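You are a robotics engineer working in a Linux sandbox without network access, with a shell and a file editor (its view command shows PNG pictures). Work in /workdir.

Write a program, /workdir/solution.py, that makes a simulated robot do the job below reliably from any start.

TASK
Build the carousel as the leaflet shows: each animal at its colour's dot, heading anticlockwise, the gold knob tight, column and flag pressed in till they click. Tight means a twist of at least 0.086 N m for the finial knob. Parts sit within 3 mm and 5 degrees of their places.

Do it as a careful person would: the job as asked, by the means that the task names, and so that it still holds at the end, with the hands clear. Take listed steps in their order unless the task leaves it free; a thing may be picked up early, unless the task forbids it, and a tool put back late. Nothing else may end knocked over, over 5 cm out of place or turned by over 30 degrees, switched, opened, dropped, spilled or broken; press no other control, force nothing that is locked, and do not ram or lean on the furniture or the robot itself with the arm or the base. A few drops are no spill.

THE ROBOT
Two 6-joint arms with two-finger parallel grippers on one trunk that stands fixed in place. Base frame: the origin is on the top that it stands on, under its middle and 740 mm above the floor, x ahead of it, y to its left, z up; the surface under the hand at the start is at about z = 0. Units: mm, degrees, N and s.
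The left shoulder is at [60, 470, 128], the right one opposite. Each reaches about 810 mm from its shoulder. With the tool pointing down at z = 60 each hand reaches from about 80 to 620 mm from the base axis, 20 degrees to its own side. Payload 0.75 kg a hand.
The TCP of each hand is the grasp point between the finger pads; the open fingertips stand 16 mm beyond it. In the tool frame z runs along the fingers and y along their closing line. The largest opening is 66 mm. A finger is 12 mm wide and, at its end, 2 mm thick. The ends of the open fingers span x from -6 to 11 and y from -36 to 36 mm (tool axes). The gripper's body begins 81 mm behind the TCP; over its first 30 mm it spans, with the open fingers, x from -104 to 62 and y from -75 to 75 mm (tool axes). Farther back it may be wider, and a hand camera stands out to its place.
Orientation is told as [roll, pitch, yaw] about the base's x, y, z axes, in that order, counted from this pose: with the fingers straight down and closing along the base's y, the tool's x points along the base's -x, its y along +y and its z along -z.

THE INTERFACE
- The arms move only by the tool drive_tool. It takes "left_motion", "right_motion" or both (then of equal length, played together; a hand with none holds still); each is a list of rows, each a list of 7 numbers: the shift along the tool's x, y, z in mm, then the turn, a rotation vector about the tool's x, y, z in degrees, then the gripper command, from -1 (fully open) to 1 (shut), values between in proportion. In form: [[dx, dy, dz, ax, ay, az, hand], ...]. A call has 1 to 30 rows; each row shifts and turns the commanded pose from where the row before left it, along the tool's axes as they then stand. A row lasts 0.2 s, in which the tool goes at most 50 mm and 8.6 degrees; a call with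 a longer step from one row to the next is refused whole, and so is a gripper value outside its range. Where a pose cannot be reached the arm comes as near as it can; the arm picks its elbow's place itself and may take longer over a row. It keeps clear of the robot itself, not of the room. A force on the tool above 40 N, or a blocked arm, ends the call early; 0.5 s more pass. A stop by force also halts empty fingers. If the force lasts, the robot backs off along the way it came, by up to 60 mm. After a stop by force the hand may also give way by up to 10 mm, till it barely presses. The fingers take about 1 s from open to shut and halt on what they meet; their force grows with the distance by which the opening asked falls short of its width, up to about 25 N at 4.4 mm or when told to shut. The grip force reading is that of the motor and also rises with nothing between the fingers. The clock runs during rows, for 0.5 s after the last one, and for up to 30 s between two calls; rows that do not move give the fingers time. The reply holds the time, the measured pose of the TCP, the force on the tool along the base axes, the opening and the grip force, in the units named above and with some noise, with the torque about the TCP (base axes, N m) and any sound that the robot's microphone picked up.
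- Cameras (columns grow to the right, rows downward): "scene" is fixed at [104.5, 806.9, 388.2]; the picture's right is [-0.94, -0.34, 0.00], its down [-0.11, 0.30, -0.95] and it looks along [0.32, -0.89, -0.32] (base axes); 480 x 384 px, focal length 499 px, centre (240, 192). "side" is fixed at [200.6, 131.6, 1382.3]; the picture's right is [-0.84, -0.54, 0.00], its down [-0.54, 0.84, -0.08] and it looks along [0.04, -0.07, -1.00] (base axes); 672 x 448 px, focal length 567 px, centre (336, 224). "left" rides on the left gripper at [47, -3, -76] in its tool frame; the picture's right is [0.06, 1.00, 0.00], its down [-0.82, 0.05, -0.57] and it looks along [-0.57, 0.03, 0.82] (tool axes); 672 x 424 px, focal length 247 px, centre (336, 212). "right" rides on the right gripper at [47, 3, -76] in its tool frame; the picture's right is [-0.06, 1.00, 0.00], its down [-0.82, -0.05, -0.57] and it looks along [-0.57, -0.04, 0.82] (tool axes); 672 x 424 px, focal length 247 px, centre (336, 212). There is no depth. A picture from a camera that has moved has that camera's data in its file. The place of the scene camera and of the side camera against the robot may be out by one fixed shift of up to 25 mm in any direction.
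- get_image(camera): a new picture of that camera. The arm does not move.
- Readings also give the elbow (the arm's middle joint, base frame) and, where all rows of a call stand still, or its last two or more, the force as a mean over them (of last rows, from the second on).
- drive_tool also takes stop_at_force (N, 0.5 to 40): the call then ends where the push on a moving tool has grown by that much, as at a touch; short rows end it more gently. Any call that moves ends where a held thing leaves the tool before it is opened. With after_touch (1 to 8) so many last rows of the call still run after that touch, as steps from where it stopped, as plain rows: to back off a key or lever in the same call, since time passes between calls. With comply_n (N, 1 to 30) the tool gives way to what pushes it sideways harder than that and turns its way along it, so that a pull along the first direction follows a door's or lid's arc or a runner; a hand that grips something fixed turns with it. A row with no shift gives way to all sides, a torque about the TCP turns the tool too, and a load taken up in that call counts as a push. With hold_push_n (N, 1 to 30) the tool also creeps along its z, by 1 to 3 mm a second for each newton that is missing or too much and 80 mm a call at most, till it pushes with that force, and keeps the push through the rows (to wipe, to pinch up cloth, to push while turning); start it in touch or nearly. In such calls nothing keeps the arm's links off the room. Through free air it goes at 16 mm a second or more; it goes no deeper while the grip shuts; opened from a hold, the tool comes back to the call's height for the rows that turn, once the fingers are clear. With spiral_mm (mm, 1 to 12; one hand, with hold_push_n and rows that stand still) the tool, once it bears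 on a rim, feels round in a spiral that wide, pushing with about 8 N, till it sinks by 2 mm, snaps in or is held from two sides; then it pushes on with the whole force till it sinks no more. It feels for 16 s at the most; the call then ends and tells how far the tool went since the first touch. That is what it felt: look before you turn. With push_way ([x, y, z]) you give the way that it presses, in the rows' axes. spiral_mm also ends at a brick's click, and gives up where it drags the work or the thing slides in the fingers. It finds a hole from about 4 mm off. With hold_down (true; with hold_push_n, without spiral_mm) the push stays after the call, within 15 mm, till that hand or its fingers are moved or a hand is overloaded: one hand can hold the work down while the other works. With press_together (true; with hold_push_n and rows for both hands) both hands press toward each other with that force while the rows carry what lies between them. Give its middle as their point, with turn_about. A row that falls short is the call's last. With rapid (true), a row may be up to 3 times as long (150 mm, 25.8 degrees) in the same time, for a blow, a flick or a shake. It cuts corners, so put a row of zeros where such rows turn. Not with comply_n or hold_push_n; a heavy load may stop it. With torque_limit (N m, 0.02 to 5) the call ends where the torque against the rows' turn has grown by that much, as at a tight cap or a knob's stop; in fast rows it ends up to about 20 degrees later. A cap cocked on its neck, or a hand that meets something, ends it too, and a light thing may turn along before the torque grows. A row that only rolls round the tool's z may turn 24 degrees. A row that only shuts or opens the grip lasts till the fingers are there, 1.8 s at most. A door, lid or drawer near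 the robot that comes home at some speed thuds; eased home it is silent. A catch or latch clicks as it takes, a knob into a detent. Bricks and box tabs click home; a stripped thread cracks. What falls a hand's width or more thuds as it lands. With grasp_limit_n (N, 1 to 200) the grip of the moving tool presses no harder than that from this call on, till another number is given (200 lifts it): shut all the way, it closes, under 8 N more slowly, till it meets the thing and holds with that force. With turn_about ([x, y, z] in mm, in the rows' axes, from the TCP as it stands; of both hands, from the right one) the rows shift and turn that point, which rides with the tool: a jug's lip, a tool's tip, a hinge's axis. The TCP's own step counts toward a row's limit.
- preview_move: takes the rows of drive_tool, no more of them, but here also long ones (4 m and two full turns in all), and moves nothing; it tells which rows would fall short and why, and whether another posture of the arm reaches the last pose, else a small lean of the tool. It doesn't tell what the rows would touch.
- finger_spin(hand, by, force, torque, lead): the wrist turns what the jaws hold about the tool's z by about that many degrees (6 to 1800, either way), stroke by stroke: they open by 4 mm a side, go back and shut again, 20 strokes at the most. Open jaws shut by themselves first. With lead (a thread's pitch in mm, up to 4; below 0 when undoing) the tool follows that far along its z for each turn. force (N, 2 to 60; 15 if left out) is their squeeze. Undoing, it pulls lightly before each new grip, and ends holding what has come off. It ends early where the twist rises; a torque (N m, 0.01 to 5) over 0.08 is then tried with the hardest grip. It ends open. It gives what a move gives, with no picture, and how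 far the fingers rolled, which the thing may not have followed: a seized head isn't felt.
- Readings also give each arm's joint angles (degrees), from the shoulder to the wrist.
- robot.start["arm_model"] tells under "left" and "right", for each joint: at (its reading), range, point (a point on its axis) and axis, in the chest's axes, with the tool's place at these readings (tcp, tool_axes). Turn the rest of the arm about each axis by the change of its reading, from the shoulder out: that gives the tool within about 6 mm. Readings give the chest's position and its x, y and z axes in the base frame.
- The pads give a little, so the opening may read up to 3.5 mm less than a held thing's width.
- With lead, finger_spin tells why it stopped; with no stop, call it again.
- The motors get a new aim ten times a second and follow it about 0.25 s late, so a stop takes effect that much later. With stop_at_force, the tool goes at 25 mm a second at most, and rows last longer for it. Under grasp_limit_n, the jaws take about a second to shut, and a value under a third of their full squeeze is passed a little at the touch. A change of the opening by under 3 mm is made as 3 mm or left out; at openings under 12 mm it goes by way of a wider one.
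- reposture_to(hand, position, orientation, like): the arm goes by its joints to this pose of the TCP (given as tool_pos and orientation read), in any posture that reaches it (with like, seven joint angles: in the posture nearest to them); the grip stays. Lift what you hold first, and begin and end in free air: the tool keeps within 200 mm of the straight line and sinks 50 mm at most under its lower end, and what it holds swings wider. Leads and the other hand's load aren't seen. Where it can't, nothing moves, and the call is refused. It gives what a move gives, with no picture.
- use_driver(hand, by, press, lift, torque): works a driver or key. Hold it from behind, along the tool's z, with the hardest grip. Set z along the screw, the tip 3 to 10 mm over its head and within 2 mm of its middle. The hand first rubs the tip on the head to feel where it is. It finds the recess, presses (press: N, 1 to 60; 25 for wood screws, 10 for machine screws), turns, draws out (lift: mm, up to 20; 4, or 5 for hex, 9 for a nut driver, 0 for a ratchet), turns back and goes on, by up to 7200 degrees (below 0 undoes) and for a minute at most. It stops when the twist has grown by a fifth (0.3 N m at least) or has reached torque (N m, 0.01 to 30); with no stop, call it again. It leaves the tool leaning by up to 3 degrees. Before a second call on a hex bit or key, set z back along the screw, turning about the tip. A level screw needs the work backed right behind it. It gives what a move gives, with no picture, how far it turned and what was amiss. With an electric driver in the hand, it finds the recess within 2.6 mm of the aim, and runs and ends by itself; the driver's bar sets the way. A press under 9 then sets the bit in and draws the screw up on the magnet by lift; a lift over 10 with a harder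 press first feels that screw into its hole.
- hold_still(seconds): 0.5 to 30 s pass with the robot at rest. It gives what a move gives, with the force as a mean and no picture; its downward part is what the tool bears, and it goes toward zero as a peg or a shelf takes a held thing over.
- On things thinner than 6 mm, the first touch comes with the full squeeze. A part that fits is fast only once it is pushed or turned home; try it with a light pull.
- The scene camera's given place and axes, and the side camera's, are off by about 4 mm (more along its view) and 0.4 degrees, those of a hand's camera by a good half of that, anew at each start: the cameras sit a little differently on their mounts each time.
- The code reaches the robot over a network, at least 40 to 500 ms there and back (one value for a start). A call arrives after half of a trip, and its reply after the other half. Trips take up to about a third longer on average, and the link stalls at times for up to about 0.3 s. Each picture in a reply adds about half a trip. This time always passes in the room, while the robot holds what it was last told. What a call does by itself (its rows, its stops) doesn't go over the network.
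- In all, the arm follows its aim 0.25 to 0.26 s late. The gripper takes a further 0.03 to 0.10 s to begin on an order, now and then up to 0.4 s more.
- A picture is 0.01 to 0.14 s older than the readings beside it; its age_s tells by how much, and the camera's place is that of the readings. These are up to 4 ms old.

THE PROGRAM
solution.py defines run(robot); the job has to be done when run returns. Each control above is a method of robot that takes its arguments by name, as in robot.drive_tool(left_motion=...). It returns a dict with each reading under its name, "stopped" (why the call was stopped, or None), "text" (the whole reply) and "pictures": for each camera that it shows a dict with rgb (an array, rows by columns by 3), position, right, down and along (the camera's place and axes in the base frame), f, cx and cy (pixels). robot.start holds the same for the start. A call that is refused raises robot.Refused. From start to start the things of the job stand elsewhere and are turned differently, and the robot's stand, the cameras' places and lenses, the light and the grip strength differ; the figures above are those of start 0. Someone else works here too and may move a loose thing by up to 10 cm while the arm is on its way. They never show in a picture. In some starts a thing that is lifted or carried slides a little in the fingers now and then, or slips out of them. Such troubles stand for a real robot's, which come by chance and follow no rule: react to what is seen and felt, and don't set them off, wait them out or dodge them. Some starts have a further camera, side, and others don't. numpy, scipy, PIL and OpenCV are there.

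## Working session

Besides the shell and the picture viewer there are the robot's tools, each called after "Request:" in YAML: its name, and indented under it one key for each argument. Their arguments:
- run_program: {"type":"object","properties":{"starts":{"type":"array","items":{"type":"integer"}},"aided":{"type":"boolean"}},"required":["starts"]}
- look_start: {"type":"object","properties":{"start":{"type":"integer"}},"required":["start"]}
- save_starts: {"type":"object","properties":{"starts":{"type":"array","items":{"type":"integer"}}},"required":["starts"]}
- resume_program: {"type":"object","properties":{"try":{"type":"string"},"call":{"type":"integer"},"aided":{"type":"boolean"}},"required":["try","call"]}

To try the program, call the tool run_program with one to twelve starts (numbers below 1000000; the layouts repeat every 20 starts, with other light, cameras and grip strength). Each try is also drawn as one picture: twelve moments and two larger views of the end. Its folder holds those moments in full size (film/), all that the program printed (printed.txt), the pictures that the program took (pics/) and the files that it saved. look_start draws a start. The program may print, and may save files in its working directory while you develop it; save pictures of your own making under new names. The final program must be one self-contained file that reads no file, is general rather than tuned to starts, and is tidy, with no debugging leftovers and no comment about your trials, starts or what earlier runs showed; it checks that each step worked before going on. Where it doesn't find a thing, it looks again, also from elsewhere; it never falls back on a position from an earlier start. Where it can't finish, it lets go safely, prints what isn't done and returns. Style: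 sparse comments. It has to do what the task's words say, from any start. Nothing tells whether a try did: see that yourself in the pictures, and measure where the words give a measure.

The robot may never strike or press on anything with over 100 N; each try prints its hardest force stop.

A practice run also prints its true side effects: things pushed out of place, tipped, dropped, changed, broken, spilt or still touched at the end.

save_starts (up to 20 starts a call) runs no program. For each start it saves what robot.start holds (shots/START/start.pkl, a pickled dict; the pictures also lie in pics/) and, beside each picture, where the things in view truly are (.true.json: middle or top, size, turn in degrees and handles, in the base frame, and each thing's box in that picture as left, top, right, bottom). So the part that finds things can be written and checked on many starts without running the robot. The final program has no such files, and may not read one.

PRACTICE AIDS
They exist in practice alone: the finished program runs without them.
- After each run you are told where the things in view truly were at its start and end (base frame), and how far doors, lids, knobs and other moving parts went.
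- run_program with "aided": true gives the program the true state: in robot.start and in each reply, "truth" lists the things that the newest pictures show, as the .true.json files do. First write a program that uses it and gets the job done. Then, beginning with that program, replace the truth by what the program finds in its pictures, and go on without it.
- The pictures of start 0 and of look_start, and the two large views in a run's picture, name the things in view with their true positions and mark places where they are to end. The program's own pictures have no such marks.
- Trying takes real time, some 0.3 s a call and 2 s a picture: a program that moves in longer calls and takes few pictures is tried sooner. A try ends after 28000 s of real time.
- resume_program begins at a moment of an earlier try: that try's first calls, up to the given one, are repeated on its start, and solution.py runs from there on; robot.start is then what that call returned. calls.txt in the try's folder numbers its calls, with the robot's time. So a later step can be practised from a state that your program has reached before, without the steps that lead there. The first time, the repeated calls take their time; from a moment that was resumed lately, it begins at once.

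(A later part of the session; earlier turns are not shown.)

```bash
cd /workdir; ls -la . dev; wc -l dev/*.py
```

```text
.:
total 116
drwxr-xr-x  7 agent agent  4096 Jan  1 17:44 .
drwxr-xr-x 22 root  root   4096 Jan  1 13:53 ..
drwxr-xr-x  3 agent agent  4096 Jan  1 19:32 dev
drwxr-xr-x  2 agent agent  4096 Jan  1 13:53 pics
drwxr-xr-x 25 agent agent  4096 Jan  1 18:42 runs
drwxr-xr-x 22 agent agent  4096 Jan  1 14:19 shots
-rw-r--r--  1 agent agent 81610 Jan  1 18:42 solution.py
drwxr-xr-x  3 agent agent  4096 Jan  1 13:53 start0

dev:
total 336
drwxr-xr-x 3 agent agent  4096 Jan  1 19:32 .
drwxr-xr-x 7 agent agent  4096 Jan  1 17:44 ..
-rw-r--r-- 1 agent agent   413 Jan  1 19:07 brief.sh
-rw-r--r-- 1 agent agent   332 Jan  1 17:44 build.py
-rw-r--r-- 1 agent agent   860 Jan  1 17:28 d1.py
-rw-r--r-- 1 agent agent   717 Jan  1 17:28 d2.py
-rw-r--r-- 1 agent agent  1191 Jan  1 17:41 d3.py
-rw-r--r-- 1 agent agent  4768 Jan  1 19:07 devlog.py
-rw-r--r-- 1 agent agent  2836 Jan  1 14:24 explore_base.py
-rw-r--r-- 1 agent agent   636 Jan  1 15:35 g1.py
-rw-r--r-- 1 agent agent   302 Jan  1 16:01 g2.py
-rw-r--r-- 1 agent agent   438 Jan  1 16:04 g3.py
-rw-r--r-- 1 agent agent   558 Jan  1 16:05 g4.py
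-rw-r--r-- 1 agent agent  9176 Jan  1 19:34 geom.py
-rw-r--r-- 1 agent agent   739 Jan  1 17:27 k1.py
-rw-r--r-- 1 agent agent   412 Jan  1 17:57 k2.py
-rw-r--r-- 1 agent agent  1042 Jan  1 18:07 k3.py
-rw-r--r-- 1 agent agent   591 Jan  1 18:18 k4.py
-rw-r--r-- 1 agent agent   602 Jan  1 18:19 k5.py
-rw-r--r-- 1 agent agent   970 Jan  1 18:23 k6.py
-rw-r--r-- 1 agent agent   353 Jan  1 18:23 k7.py
-rw-r--r-- 1 agent agent   422 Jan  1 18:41 k8.py
-rw-r--r-- 1 agent agent  1140 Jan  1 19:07 k9.py
-rw-r--r-- 1 agent agent  2138 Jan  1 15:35 kin.py
-rw-r--r-- 1 agent agent  2276 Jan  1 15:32 kin1.py
-rw-r--r-- 1 agent agent   680 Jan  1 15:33 kin2.py
-rw-r--r-- 1 agent agent  9441 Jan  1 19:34 kit.py
-rw-r--r-- 1 agent agent  5844 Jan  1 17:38 kit_v1.py
-rw-r--r-- 1 agent agent   630 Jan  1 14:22 mont.py
-rw-r--r-- 1 agent agent 15958 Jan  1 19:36 motion.py
-rw-r--r-- 1 agent agent 14118 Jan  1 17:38 motion_v1.py
-rw-r--r-- 1 agent agent  3431 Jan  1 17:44 off.py
-rw-r--r-- 1 agent agent   877 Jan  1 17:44 ov.py
-rw-r--r-- 1 agent agent  2629 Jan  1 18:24 p1.py
-rw-r--r-- 1 agent agent   663 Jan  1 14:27 pl1.py
-rw-r--r-- 1 agent agent  3159 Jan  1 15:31 pl2.py
-rw-r--r-- 1 agent agent  1662 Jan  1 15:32 pl3.py
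-rw-r--r-- 1 agent agent  5400 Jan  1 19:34 plan.py
-rw-r--r-- 1 agent agent  4079 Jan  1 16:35 refine.py
-rw-r--r-- 1 agent agent  7634 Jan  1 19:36 sight.py
-rw-r--r-- 1 agent agent  4034 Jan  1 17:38 sight_v1.py
-rw-r--r-- 1 agent agent 21104 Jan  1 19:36 task.py
drwxr-xr-x 2 agent agent  4096 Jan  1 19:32 v2
-rw-r--r-- 1 agent agent  4037 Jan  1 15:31 vis0.py
-rw-r--r-- 1 agent agent 15159 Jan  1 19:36 world.py
-rw-r--r-- 1 agent agent 15021 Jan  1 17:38 world_v1.py
-rw-r--r-- 1 agent agent  3056 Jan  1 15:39 x1.py
-rw-r--r-- 1 agent agent  3480 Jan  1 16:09 x2.py
-rw-r--r-- 1 agent agent  1346 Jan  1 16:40 x3.py
-rw-r--r-- 1 agent agent   281 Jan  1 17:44 x4.py
-rw-r--r-- 1 agent agent  1077 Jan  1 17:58 x5.py
-rw-r--r-- 1 agent agent  1552 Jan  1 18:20 x6.py
-rw-r--r-- 1 agent agent  1180 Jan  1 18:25 x7.py
-rw-r--r-- 1 agent agent  4580 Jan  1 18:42 x8.py
-rw-r--r-- 1 agent agent   702 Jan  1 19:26 z1.py
-rw-r--r-- 1 agent agent  2024 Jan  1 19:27 z2.py
-rw-r--r-- 1 agent agent   687 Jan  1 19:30 z3.py
-rw-r--r-- 1 agent agent   690 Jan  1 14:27 zoom.py
     6 dev/build.py
    11 dev/d1.py
    14 dev/d2.py
    22 dev/d3.py
    77 dev/devlog.py
    55 dev/explore_base.py
    11 dev/g1.py
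     8 dev/g2.py
     7 dev/g3.py
    12 dev/g4.py
   253 dev/geom.py
    13 dev/k1.py
     7 dev/k2.py
    18 dev/k3.py
    13 dev/k4.py
    12 dev/k5.py
    14 dev/k6.py
     9 dev/k7.py
     7 dev/k8.py
    18 dev/k9.py
    45 dev/kin.py
    41 dev/kin1.py
    14 dev/kin2.py
   185 dev/kit.py
   124 dev/kit_v1.py
    13 dev/mont.py
   354 dev/motion.py
   316 dev/motion_v1.py
    62 dev/off.py
    17 dev/ov.py
    41 dev/p1.py
    14 dev/pl1.py
    60 dev/pl2.py
    36 dev/pl3.py
   104 dev/plan.py
    64 dev/refine.py
   160 dev/sight.py
    92 dev/sight_v1.py
   463 dev/task.py
    73 dev/vis0.py
   355 dev/world.py
   348 dev/world_v1.py
    51 dev/x1.py
    57 dev/x2.py
    27 dev/x3.py
     9 dev/x4.py
    18 dev/x5.py
    26 dev/x6.py
    21 dev/x7.py
    85 dev/x8.py
    11 dev/z1.py
    29 dev/z2.py
    13 dev/z3.py
    12 dev/zoom.py
  3927 total
```

```bash
cd /workdir/dev; cat geom.py kin.py kit.py
```

```text
import functools
import itertools

import cv2
import numpy as np
from scipy.sparse.csgraph import dijkstra
from scipy.spatial import ConvexHull, cKDTree
from scipy.spatial.transform import Rotation

UP = np.array([0.0, 0.0, 1.0])
DOWN_POSE = np.diag([-1.0, 1.0, -1.0])


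# ---------------------------------------------------------------- poses

def rot(vec):
    return cv2.Rodrigues(np.asarray(vec, float))[0]


def rotvec(R):
    return Rotation.from_matrix(R).as_rotvec()


def rz(deg):
    return rot(UP * np.radians(deg))


def pose(p=(0, 0, 0), R=None):
    T = np.eye(4)
    T[:3, 3] = p
    if R is not None:
        T[:3, :3] = R
    return T


def inv(T):
    return pose(-T[:3, :3].T @ T[:3, 3], T[:3, :3].T)


def apply(T, X):
    return np.asarray(X, float) @ T[:3, :3].T + T[:3, 3]


def nudge(T, d):
    """T shifted by d[:3] and turned about its own origin by d[3:], in the outer axes."""
    return pose(T[:3, 3] + d[:3], rot(d[3:]) @ T[:3, :3])


def between(A, B):
    """The nudge that takes A to B."""
    return np.r_[B[:3, 3] - A[:3, 3], rotvec(B[:3, :3] @ A[:3, :3].T)]


def blend(A, B, share):
    return nudge(A, between(A, B) * share)


def above(T, by):
    return pose(UP * by) @ T


def behind(T, by):
    return T @ pose(-UP * by)


def leaning(p, heading, lean):
    """A tool pose whose camera faces the heading, with the fingers swung that way by the lean."""
    return pose(p, rz(heading) @ rot([0, -np.radians(lean), 0]) @ DOWN_POSE)


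def yaw_of(T):
    return np.degrees(np.arctan2(T[1, 0] - T[0, 1], T[0, 0] + T[1, 1]))


def turned_like(T, other):
    """T turned about its own z till it matches the other pose best."""
    return T @ pose(R=rz(yaw_of(inv(T) @ other)))


def tilt_of(T):
    return np.degrees(np.arccos(np.clip(T[2, 2], -1, 1)))


def wrap(deg, period=360.0):
    return (deg + period / 2) % period - period / 2


def polar(r, deg):
    a = np.radians(deg)
    return np.stack([r * np.cos(a), r * np.sin(a)], -1)


def unit(v):
    return v / np.maximum(np.linalg.norm(v, axis=-1, keepdims=True), 1e-9)


def norm(v):
    return float(np.linalg.norm(v))


def apart(A, B, mm, deg):
    """How far two poses differ, in steps of that shift or that turn."""
    d = between(A, B)
    return max(norm(d[:3]) / mm, np.degrees(norm(d[3:])) / deg)


def spread(mm, deg):
    """The covariance of a nudge with these standard deviations."""
    return np.diag(np.r_[np.broadcast_to(mm, 3), np.radians(np.broadcast_to(deg, 3))] ** 2)


# ---------------------------------------------------------------- solids

def slab(o, D, lo, hi):
    with np.errstate(divide='ignore', invalid='ignore'):
        a, b = (lo - o) / D, (hi - o) / D
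    return np.minimum(a, b), np.maximum(a, b)


class Cone:
    """A frustum along z, perhaps with painted sectors: (count, first middle, width, paint)."""

    def __init__(self, r0, r1, z0, z1, paint, at=(0, 0), sectors=None):
        self.r0, self.r1, self.z0, self.z1 = r0, r1, z0, z1
        self.paint, self.sectors = paint, sectors
        self.at = np.array([at[0], at[1], 0.0])
        self.slope = (r1 - r0) / (z1 - z0)
        self.middle = self.at + UP * (z0 + z1) / 2
        self.size = np.hypot(max(r0, r1), (z1 - z0) / 2)

    def hit(self, o, D):
        o = o - self.at
        ta, tb = slab(o[2], D[:, 2], self.z0, self.z1)
        r, dr = self.r0 + self.slope * (o[2] - self.z0), self.slope * D[:, 2]
        a = D[:, 0] ** 2 + D[:, 1] ** 2 - dr ** 2
        b = D[:, :2] @ o[:2] - r * dr
        c = o[:2] @ o[:2] - r * r
        with np.errstate(divide='ignore', invalid='ignore'):
            t = (-b - np.sqrt(b * b - a * c)) / a
            t = np.where(a * ta * ta + 2 * b * ta + c <= 0, ta, t)
            return np.where((t >= ta) & (t <= tb) & (t > 0), t, np.inf)

    def paint_at(self, X):
        if not self.sectors:
            return self.paint
        count, first, width, paint = self.sectors
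        off = wrap(np.degrees(np.arctan2(X[:, 1], X[:, 0])) - first, 360 / count)
        return np.where(abs(off) < width / 2, paint, self.paint)

    def points(self):
        n = int(np.hypot(self.z1 - self.z0, self.r1 - self.r0) / 4) + 2
        rings = zip(np.linspace(self.r0, self.r1, n), np.linspace(self.z0, self.z1, n))
        return self.at + [[*polar(r, a), z] for r, z in rings for a in np.arange(0, 360, 360 / max(6, int(1.5 * r)))]

    def curves(self, o, step):
        out = []
        for r, z in [(self.r0, self.z0), (self.r1, self.z1)][int(self.z1 - self.z0 < 0.3):]:
            a = np.linspace(0, 360, max(12, int(6.3 * r / step)), endpoint=False)
            out.append((np.c_[polar(r, a), z + 0 * a], np.c_[polar(1, a + 90), 0 * a]))
        n = int(np.hypot(self.z1 - self.z0, self.r1 - self.r0) / step + 0.5)
        if n:
            z = self.z0 + (np.arange(n) + 0.5) / n * (self.z1 - self.z0)
            r = self.r0 + self.slope * (z - self.z0)
            o = o - self.at
            c = (self.r0 + self.slope * (o[2] - self.z0)) / max(norm(o[:2]), 1e-6)
            sides = []
            if abs(c) < 1:
                sides = list(np.degrees(np.arctan2(o[1], o[0]) + np.arccos(c) * np.array([1, -1])))
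            if self.sectors:
                count, first, width, _ = self.sectors
                sides += [first + k * 360 / count + s * width / 2 for k in range(count) for s in (1, -1)]
            for a in sides:
                out.append((np.c_[polar(r, a), z], np.tile(unit(np.r_[polar(self.slope, a), 1]), (n, 1))))
        return np.vstack([x for x, _ in out]) + self.at, np.vstack([t for _, t in out])


class Plate:
    """A polygon (further loops are holes) drawn out from lo to hi; axes names its u, v and depth."""
    FINE = 4

    def __init__(self, loops, lo, hi, paint, axes='xyz'):
        self.loops = [np.array(loop, float).reshape(-1, 2) for loop in loops]
        self.paint = paint
        self.M = np.eye(3)[['xyz'.index(a) for a in axes]]
        self.lo = np.r_[self.loops[0].min(0), lo]
        self.hi = np.r_[self.loops[0].max(0), hi]
        self.middle = (self.lo + self.hi) / 2 @ self.M
        self.size = norm(self.hi - self.lo) / 2
        w, h = ((self.hi - self.lo)[:2] * self.FINE + 2).astype(int)
        self.mask = np.zeros((h, w), np.uint8)
        cv2.fillPoly(self.mask, [np.rint((p - self.lo[:2]) * self.FINE).astype(np.int32) for p in self.loops], 1)

    def hit(self, o, D):
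        o, D = self.M @ o, D @ self.M.T
        ta, tb = slab(o, D, self.lo, self.hi)
        ta, tb = ta.max(1), tb.min(1)
        out = np.full(len(D), np.inf)
        k = np.flatnonzero((ta <= tb) & (ta > 0))
        t = ta[k, None] + (tb - ta)[k, None] * np.linspace(0, 1, 12)
        uv = np.rint((o[:2] - self.lo[:2] + t[..., None] * D[k, None, :2]) * self.FINE).astype(int)
        out[k] = np.where(self.mask[uv[..., 1], uv[..., 0]], t, np.inf).min(1)
        return out

    def paint_at(self, X):
        return self.paint

    def points(self):
        loop = self.loops[0]
        rim = np.vstack([np.linspace(a, b, int(norm(b - a) / 4) + 2)[1:] for a, b in zip(loop, np.roll(loop, -1, 0))])
        inner = np.argwhere(self.mask[::28, ::28])[:, ::-1] * 28 / self.FINE + self.lo[:2]
        depths = np.linspace(self.lo[2], self.hi[2], int((self.hi[2] - self.lo[2]) / 6) + 2)
        return np.array([[*p, w] for p in np.vstack([rim, inner]) for w in depths]) @ self.M

    def curves(self, o, step):
        X, T = [], []
        o, depth = self.M @ o, self.hi[2] - self.lo[2]
        for loop in self.loops:
            side = np.roll(loop, -1, 0) - loop
            length = np.linalg.norm(side, axis=1)
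            ends = np.cumsum(length)
            s = np.linspace(0, ends[-1], max(12, int(ends[-1] / step)), endpoint=False) + step / 3
            k = np.searchsorted(ends, s % ends[-1])
            along = s % ends[-1] - (ends - length)[k]
            way = unit(side)
            sharp = (way * np.roll(way, 1, 0)).sum(1) < 0.7
            keep = ~(sharp[k] & (along < 1) | np.roll(sharp, -1)[k] & (length[k] - along < 1))
            P = (loop[k] + way[k] * along[:, None])[keep]
            for w in [self.lo[2], self.hi[2]][int(depth < 0.3):]:
                X.append(np.c_[P, np.full(len(P), w)])
                T.append(np.c_[way[k][keep], np.zeros(len(P))])
            facing = side[:, 0] * (o[1] - loop[:, 1]) > side[:, 1] * (o[0] - loop[:, 0])
            n = int(depth / step)
            for corner in loop[facing != np.roll(facing, 1)] if n else []:
                X.append(np.c_[np.tile(corner, (n, 1)), self.lo[2] + (np.arange(n) + 0.5) / n * depth])
                T.append(np.tile(UP, (n, 1)))
        return np.vstack(X) @ self.M, np.vstack(T) @ self.M


def rect(x0, x1, y0, y1):
    return np.array([[x0, y0], [x1, y0], [x1, y1], [x0, y1]], float)


def block(x0, x1, y0, y1, z0, z1, paint):
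    return Plate([rect(x0, x1, y0, y1)], z0, z1, paint)


def oval(u, v, a, b=None):
    return polar(1.003, np.linspace(0, 360, 32, endpoint=False)) * [a, b or a] + [u, v]


def bar(u0, v0, u1, v1, r):
    half = np.degrees(np.arctan2(v1 - v0, u1 - u0)) + np.linspace(-90, 90, 9)
    return np.vstack([polar(r, half) + [u1, v1], polar(r, half + 180) + [u0, v0]])
from geom import *


# ---------------------------------------------------------------- arms

class Chain:
    """An arm's geometry. Joints: azimuth, shoulder, elbow, forearm roll, wrist pitch, wrist roll (radians)."""
    LOW = np.radians([-170, -85, 14, -150, 15, -166])
    HIGH = np.radians([170, 78, 140, 150, 121, 166])

    def __init__(self, model, chest):
        point = np.array(model['point'], float) + chest
        self.shoulder = point[1]
        self.upper = norm(point[3] - point[1])
        self.fore = norm(point[5] - point[3])
        self.hand = norm(np.array(model['tcp']) + chest - point[5])

    def joints(self, T):
        """The joint angles for a tool pose; beyond reach the elbow's angle comes out as zero."""
        d = T[:3, 3] - self.hand * T[:3, 2] - self.shoulder
        far = min(norm(d), self.upper + self.fore)
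        azimuth = np.arctan2(d[1], d[0])
        elbow = np.arccos(np.clip((far ** 2 - self.upper ** 2 - self.fore ** 2) / (2 * self.upper * self.fore), -1, 1))
        shoulder = np.arctan2(norm(d[:2]), d[2]) - np.arctan2(self.fore * np.sin(elbow),
                                                              self.upper + self.fore * np.cos(elbow))
        W = (rot(UP * azimuth) @ rot([0, shoulder + elbow, 0])).T @ T[:3, :3]
        return np.array([azimuth, shoulder, elbow, np.arctan2(W[1, 2], W[0, 2]),
                         np.arccos(np.clip(W[2, 2], -1, 1)), np.arctan2(W[2, 1], -W[2, 0])])

    def frames(self, q):
        """A point on each joint's axis, the axes and the tool's pose."""
        R, p, points, axes = np.eye(3), self.shoulder, [], []
        for angle, k, length in zip(q, (2, 1, 1, 2, 1, 2), (0, self.upper, self.fore, 0, 0, self.hand)):
            points.append(p)
            axes.append(R[:, k])
            R = R @ rot(np.eye(3)[k] * angle)
            p = p + length * R[:, 2]
        return np.array(points), np.array(axes), pose(p, R)

    def tool(self, q):
        return self.frames(q)[2]

    def room(self, q):
        """Degrees left to the nearest joint limit."""
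        return np.degrees(min((q - self.LOW).min(), (self.HIGH - q).min()))
from kin import *


# ---------------------------------------------------------------- the kit

ANY, BLACK, HOLE, WOOD, RED, WHITE, YELLOW, GOLD, BLUE, PALE, GREEN, MOSS, ORANGE, HAND, BAND = range(15)
VAGUE = (BAND,)
SHADES = np.log(12 + np.array([
    (185, 165, 138), (35, 32, 30), (85, 55, 30), (220, 170, 105), (150, 30, 28), (205, 192, 172), (200, 150, 22),
    (165, 118, 38), (45, 82, 132), (110, 130, 145), (95, 155, 108), (45, 85, 52), (195, 88, 30), (30, 27, 24),
    (170, 90, 50)], float))


def contrast(a, b):
    """Weights on log RGB that tell paint b from paint a, mostly by hue, and the step to expect."""
    step = SHADES[b] - SHADES[a]
    grey = step.mean(-1, keepdims=True)
    dark = np.isin(a, (BLACK, HOLE, MOSS, HAND)) | np.isin(b, (BLACK, HOLE, MOSS, HAND))
    weights = unit(np.where(dark[:, None], grey + 0 * step, step - 0.85 * grey))
    vague = np.isin(a, VAGUE) | np.isin(b, VAGUE)
    return weights, np.where(vague, 0, (weights * step).sum(-1))


class Grip:
    """A way to hold a part: the tool's pose in the part's frame; final if the part can be mounted so."""

    def __init__(self, T, width, cost, final):
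        self.T, self.width, self.cost, self.final = T, width, cost, final


def grips(points, pad, width, best, leans, headings=range(0, 360, 15), final=True):
    """The earlier points and the leans near the best one are preferred."""
    return [Grip(behind(leaning(point, heading, lean), pad), width, 0.5 * i + abs(abs(lean) - best) / 20, final)
            for i, point in enumerate(points) for heading in headings for lean in leans]


ON_END, X_UP, Y_UP, Y_DOWN, UPSIDE_DOWN = (rot(np.radians(turn)) for turn in
                                           ((0, 0, 0), (0, -90, 0), (90, 0, 0), (-90, 0, 0), (180, 0, 0)))


class Kind:
    """A part's shape and how to handle it.

    It looks the same after a turn by period (0: round) and much the same after the twins' turns. It takes the
    upright grips where it stands and the side grips where it lies in one of its falls. Depth is how far it sinks
    into its seat, and rise how far over the seat's mouth it is brought first.
    """

    def __init__(self, pieces, period, twins=(), span=None, step=15, holder=(), upright=(), falls=(), side=(),
                 stands=True, depth=0.0, rise=25.0):
        self.pieces, self.holder, self.period, self.step = pieces, list(holder), period, step
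        self.twins, self.span = [pose(R=rz(yaw)) for yaw in twins], span or period or 1
        self.upright_grips, self.side_grips, self.falls, self.stands = upright, side, falls, stands
        self.depth, self.rise = depth, rise
        cloud = np.vstack([piece.points() for piece in pieces])
        self.cloud = cloud[np.unique(np.rint(cloud / 3.5), axis=0, return_index=True)[1]]
        self.middle = UP * cloud[:, 2].max() / 2
        self.hull = cloud[ConvexHull(cloud).vertices]

    def resting(self, R):
        """That attitude, on the ground and with the part's middle over the origin."""
        return pose(-np.r_[(R @ self.middle)[:2], (self.hull @ R[2]).min()], R)

    def standing(self):
        return [pose(R=rz(yaw)) for yaw in np.arange(0, self.span, self.step)]

    def lying(self):
        return [self.resting(rz(yaw) @ R) for R in self.falls for yaw in range(0, 360, 15)]


DECK = 40.0
TRAY_FLOOR = 4.0
DOTS = ORANGE, GREEN, BLACK, BLUE


def plinth():
    rim, square, long, wide, hole, dot = 89.4, 11.3, 18.3, 7.2, 5.3, 7.9
    pieces = [Cone(90, 90, 0, DECK - 0.15, BAND), Cone(rim, rim, DECK - 0.15, DECK, WOOD),
              block(-square, square, -square, square, DECK, DECK + 0.05, HOLE)]
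    for k, paint in enumerate(DOTS):
        pieces += [Cone(dot, dot, DECK + 0.25, DECK + 0.45, paint, polar(76, 90 * k)),
                   Cone(hole, hole, DECK, DECK + 0.05, HOLE, polar(75, 90 * k + 45)),
                   Plate([rect(55 - wide, 55 + wide, -long, long) @ rz(90 * k)[:2, :2].T], DECK, DECK + 0.05, HOLE)]
    return pieces


def animal(paint, shapes, mark, marks):
    """Heads along x, with the origin under the middle of its tab."""
    long, wide, thick = 17.4, 6.8, 7.0
    legs = [rect(-18.0, -9.4, 21, 40), rect(4.9, 13.8, 21, 40)]
    pieces = ([block(-long, long, -wide, wide, 0, 20.7, paint)]
              + [Plate([shape], -thick, thick, paint, 'xzy') for shape in legs + shapes]
              + [Plate([shape], -thick - 0.15, thick + 0.15, mark, 'xzy') for shape in marks])
    rails = [block(-17, 17, y, y + 5, 0, 8, BAND) for y in (-12.5, 7.5)]
    ways = [grip for heading, side in ((0, 1), (180, -1)) for lean in range(-40, 56, 5)
            for grip in grips([(-2 - 6 * side * np.sign(lean), 0, 47)], 8, 2 * thick, 30, [lean], [heading])]
    by_tab = grips([(0, 0, 12)], 13, 2 * long, 50, (50, 90, -90), (90, 270), final=False)
    return Kind(pieces, 360, twins=[180], holder=rails, upright=ways, falls=(Y_UP, Y_DOWN), side=by_tab, depth=18.0)


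def tiger():
    return animal(ORANGE, [bar(-11.2, 45.2, 7.9, 45.2, 9.0), oval(17.6, 54.3, 10.0, 8.9), oval(13.7, 64.0, 3.0),
                           bar(-17.8, 47.4, -25.3, 54.6, 2.5), bar(-25.1, 53.9, -25.2, 64.0, 2.5)],
                  BLACK, [rect(-13.3, -10.6, 44.0, 52.8) + [7 * k, 0] for k in range(3)])


def elephant():
    return animal(BLUE, [oval(-3.1, 46.5, 18.6, 14.8), oval(14.7, 54.4, 10.9, 10.9), bar(23.2, 52.0, 26.9, 33.8, 3.4)],
                  PALE, [oval(8.8, 52.6, 6.0, 9.1)])


def turtle():
    spots = [oval(-13.9 + 11 * k, 37.4, 4.4) for k in range(3)] + [oval(-7.9 + 10 * k, 48.3, 4.4) for k in range(2)]
    return animal(GREEN, [oval(-2.9, 28.7, 21.9, 28.4)[:17], oval(23.0, 45.3, 6.8, 5.4),
                          bar(13.3, 31.7, 22.1, 43.2, 3.3)], MOSS, spots)


def tapir():
    return animal(BLACK, [oval(-3.4, 46.7, 19.4, 13.4), oval(16.7, 48.1, 9.5, 7.1), bar(22.5, 47.6, 27.3, 41.2, 2.9),
                          oval(12.5, 59.8, 2.8, 4.3)],
                  WHITE, [oval(-9.3, 48.7, 11.9, 10.1)])


STRIPES = 26.9 + 15.1 * np.arange(-1, 6)
ASLANT = 45, 55, 70, 90, -45, -55, -70, -90


def pole():
    pieces = ([Cone(5, 5, 0, 112, WHITE), Cone(5, 2.2, 112, 118, WHITE)]
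              + [Cone(5.05, 5.05, z - 3.5, z + 3.5, RED) for z in STRIPES[1:-1]])
    return Kind(pieces, 0, holder=[Cone(9, 9, 0, 22, BAND)], stands=False, depth=18.0,
                upright=grips([(0, 0, 75), (0, 0, 95)], 4, 10, 35, (20, 35, 50)), falls=[X_UP],
                side=[grip for lean in ASLANT
                      for grip in grips([(0, 0, 75)], 15.5 if abs(lean) < 60 else 13, 10, 55, [lean], [0, 180])])


PEG, SHOULDER, HUB_TOP, KNOB_TOP = 17.6, 103.6, 39.6, 23.6
SQUARE_PEG = block(-10.9, 10.9, -10.9, 10.9, 0, PEG, WOOD)


def column():
    """Its peg stays a vague round till its turn is known."""
    body, flange, dowel = 12.9, 15.9, 6.0
    pieces = [Cone(15, 15, 0, PEG, BAND), Cone(flange, flange, PEG, 25.6, YELLOW), Cone(body, body, 20, 98, YELLOW),
              Cone(flange, flange, 95.9, SHOULDER, YELLOW), Cone(dowel, dowel, SHOULDER, 155.2, WOOD)]
    return Kind(pieces, 0, holder=[Cone(19, 19, 0, 16, BAND)], depth=PEG,
                upright=grips([(0, 0, SHOULDER + 12)], 8, 2 * dowel, 15, (5, 15, 25)),
                falls=[X_UP], side=grips([(0, 0, 55)], 8, 2 * body, 50, ASLANT, [0, 180]))


def canopy():
    a = np.linspace(0, 360, 96, endpoint=False)
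    holes = [oval(*polar(75, 45 + 90 * k), 6.2) for k in range(4)]
    stripes = 8, -11.25, 22.5, WHITE
    plate, knee, waist, hub, bore = 8.0, 40.6, 15.1, 16.8, 6.4
    pieces = [Plate([polar(85.6 + 4.0 * abs(np.cos(np.radians(6 * a))), a)] + holes, 0, plate, RED),
              Cone(62.8, knee, plate, waist, RED, sectors=stripes), Cone(knee, 15, waist, 28.9, RED, sectors=stripes),
              Cone(hub, hub, 26, HUB_TOP, RED), Cone(bore, bore, 39.65, 39.75, BLACK)]
    ways = grips([(0, 0, 35)], 11, 2 * hub, 10, (0, 10, 20, 30))
    return Kind(pieces, 90, twins=[45], span=45, step=5, upright=ways, depth=51.6, rise=18)


def knob():
    base, rim, neck, bore = 14.9, 11.8, 11.0, 3.6
    pieces = [Cone(base, base, 0, rim, GOLD), Cone(base, 13.6, rim, 15.0, GOLD), Cone(neck, neck, 12, KNOB_TOP, GOLD),
              Cone(bore, bore, 23.65, 23.75, BLACK)]
    ways = (grips([(0, 0, 8)], 11, 2 * base, 0, (0, 3, 6))
            + grips([(0, 0, 9)], 10, 2 * base, 15, (15, 30), final=False))
    aslant = (grips([(0, 0, 8)], 13, 2 * base, 50, (50, 90, -90), (0, 180), final=False)
              + grips([(0, 0, 7)], 11, 2 * base, 130, (130, -130), range(0, 360, 30), final=False))
    return Kind(pieces, 0, upright=ways, falls=(X_UP, UPSIDE_DOWN), side=aslant, depth=12.0, rise=14)


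def flag():
    collar, stick, half, low = 7.8, 2.5, 1.5, 7.6
    pieces = [Cone(3, 3, 0, low, WOOD), Cone(collar, collar, low, 18.4, BLUE), Cone(stick, stick, 17, 47.2, WOOD),
              Plate([[(2, 30.6), (25.0, 38.0), (2, 45.6)]], -half, half, BLUE, 'xzy')]
    return Kind(pieces, 360, step=24, holder=[Cone(8, 8, 0, 7, BAND)], stands=False, depth=low, rise=18,
                upright=grips([(0, 0, 16)], 12, 2 * collar, 20, (10, 20, 30, 40), range(-90, 91, 15)),
                falls=(Y_UP, Y_DOWN), side=grips([(0, 0, 15.5)], 13.5, 2 * collar, 50, ASLANT, range(60, 301, 15)))


PLINTH = Kind(plinth(), 360, span=90, step=6)
ANIMALS = {'tiger': tiger(), 'turtle': turtle(), 'tapir': tapir(), 'elephant': elephant()}
COLUMN, POLE, CANOPY, KNOB, FLAG = column(), pole(), canopy(), knob(), flag()
```

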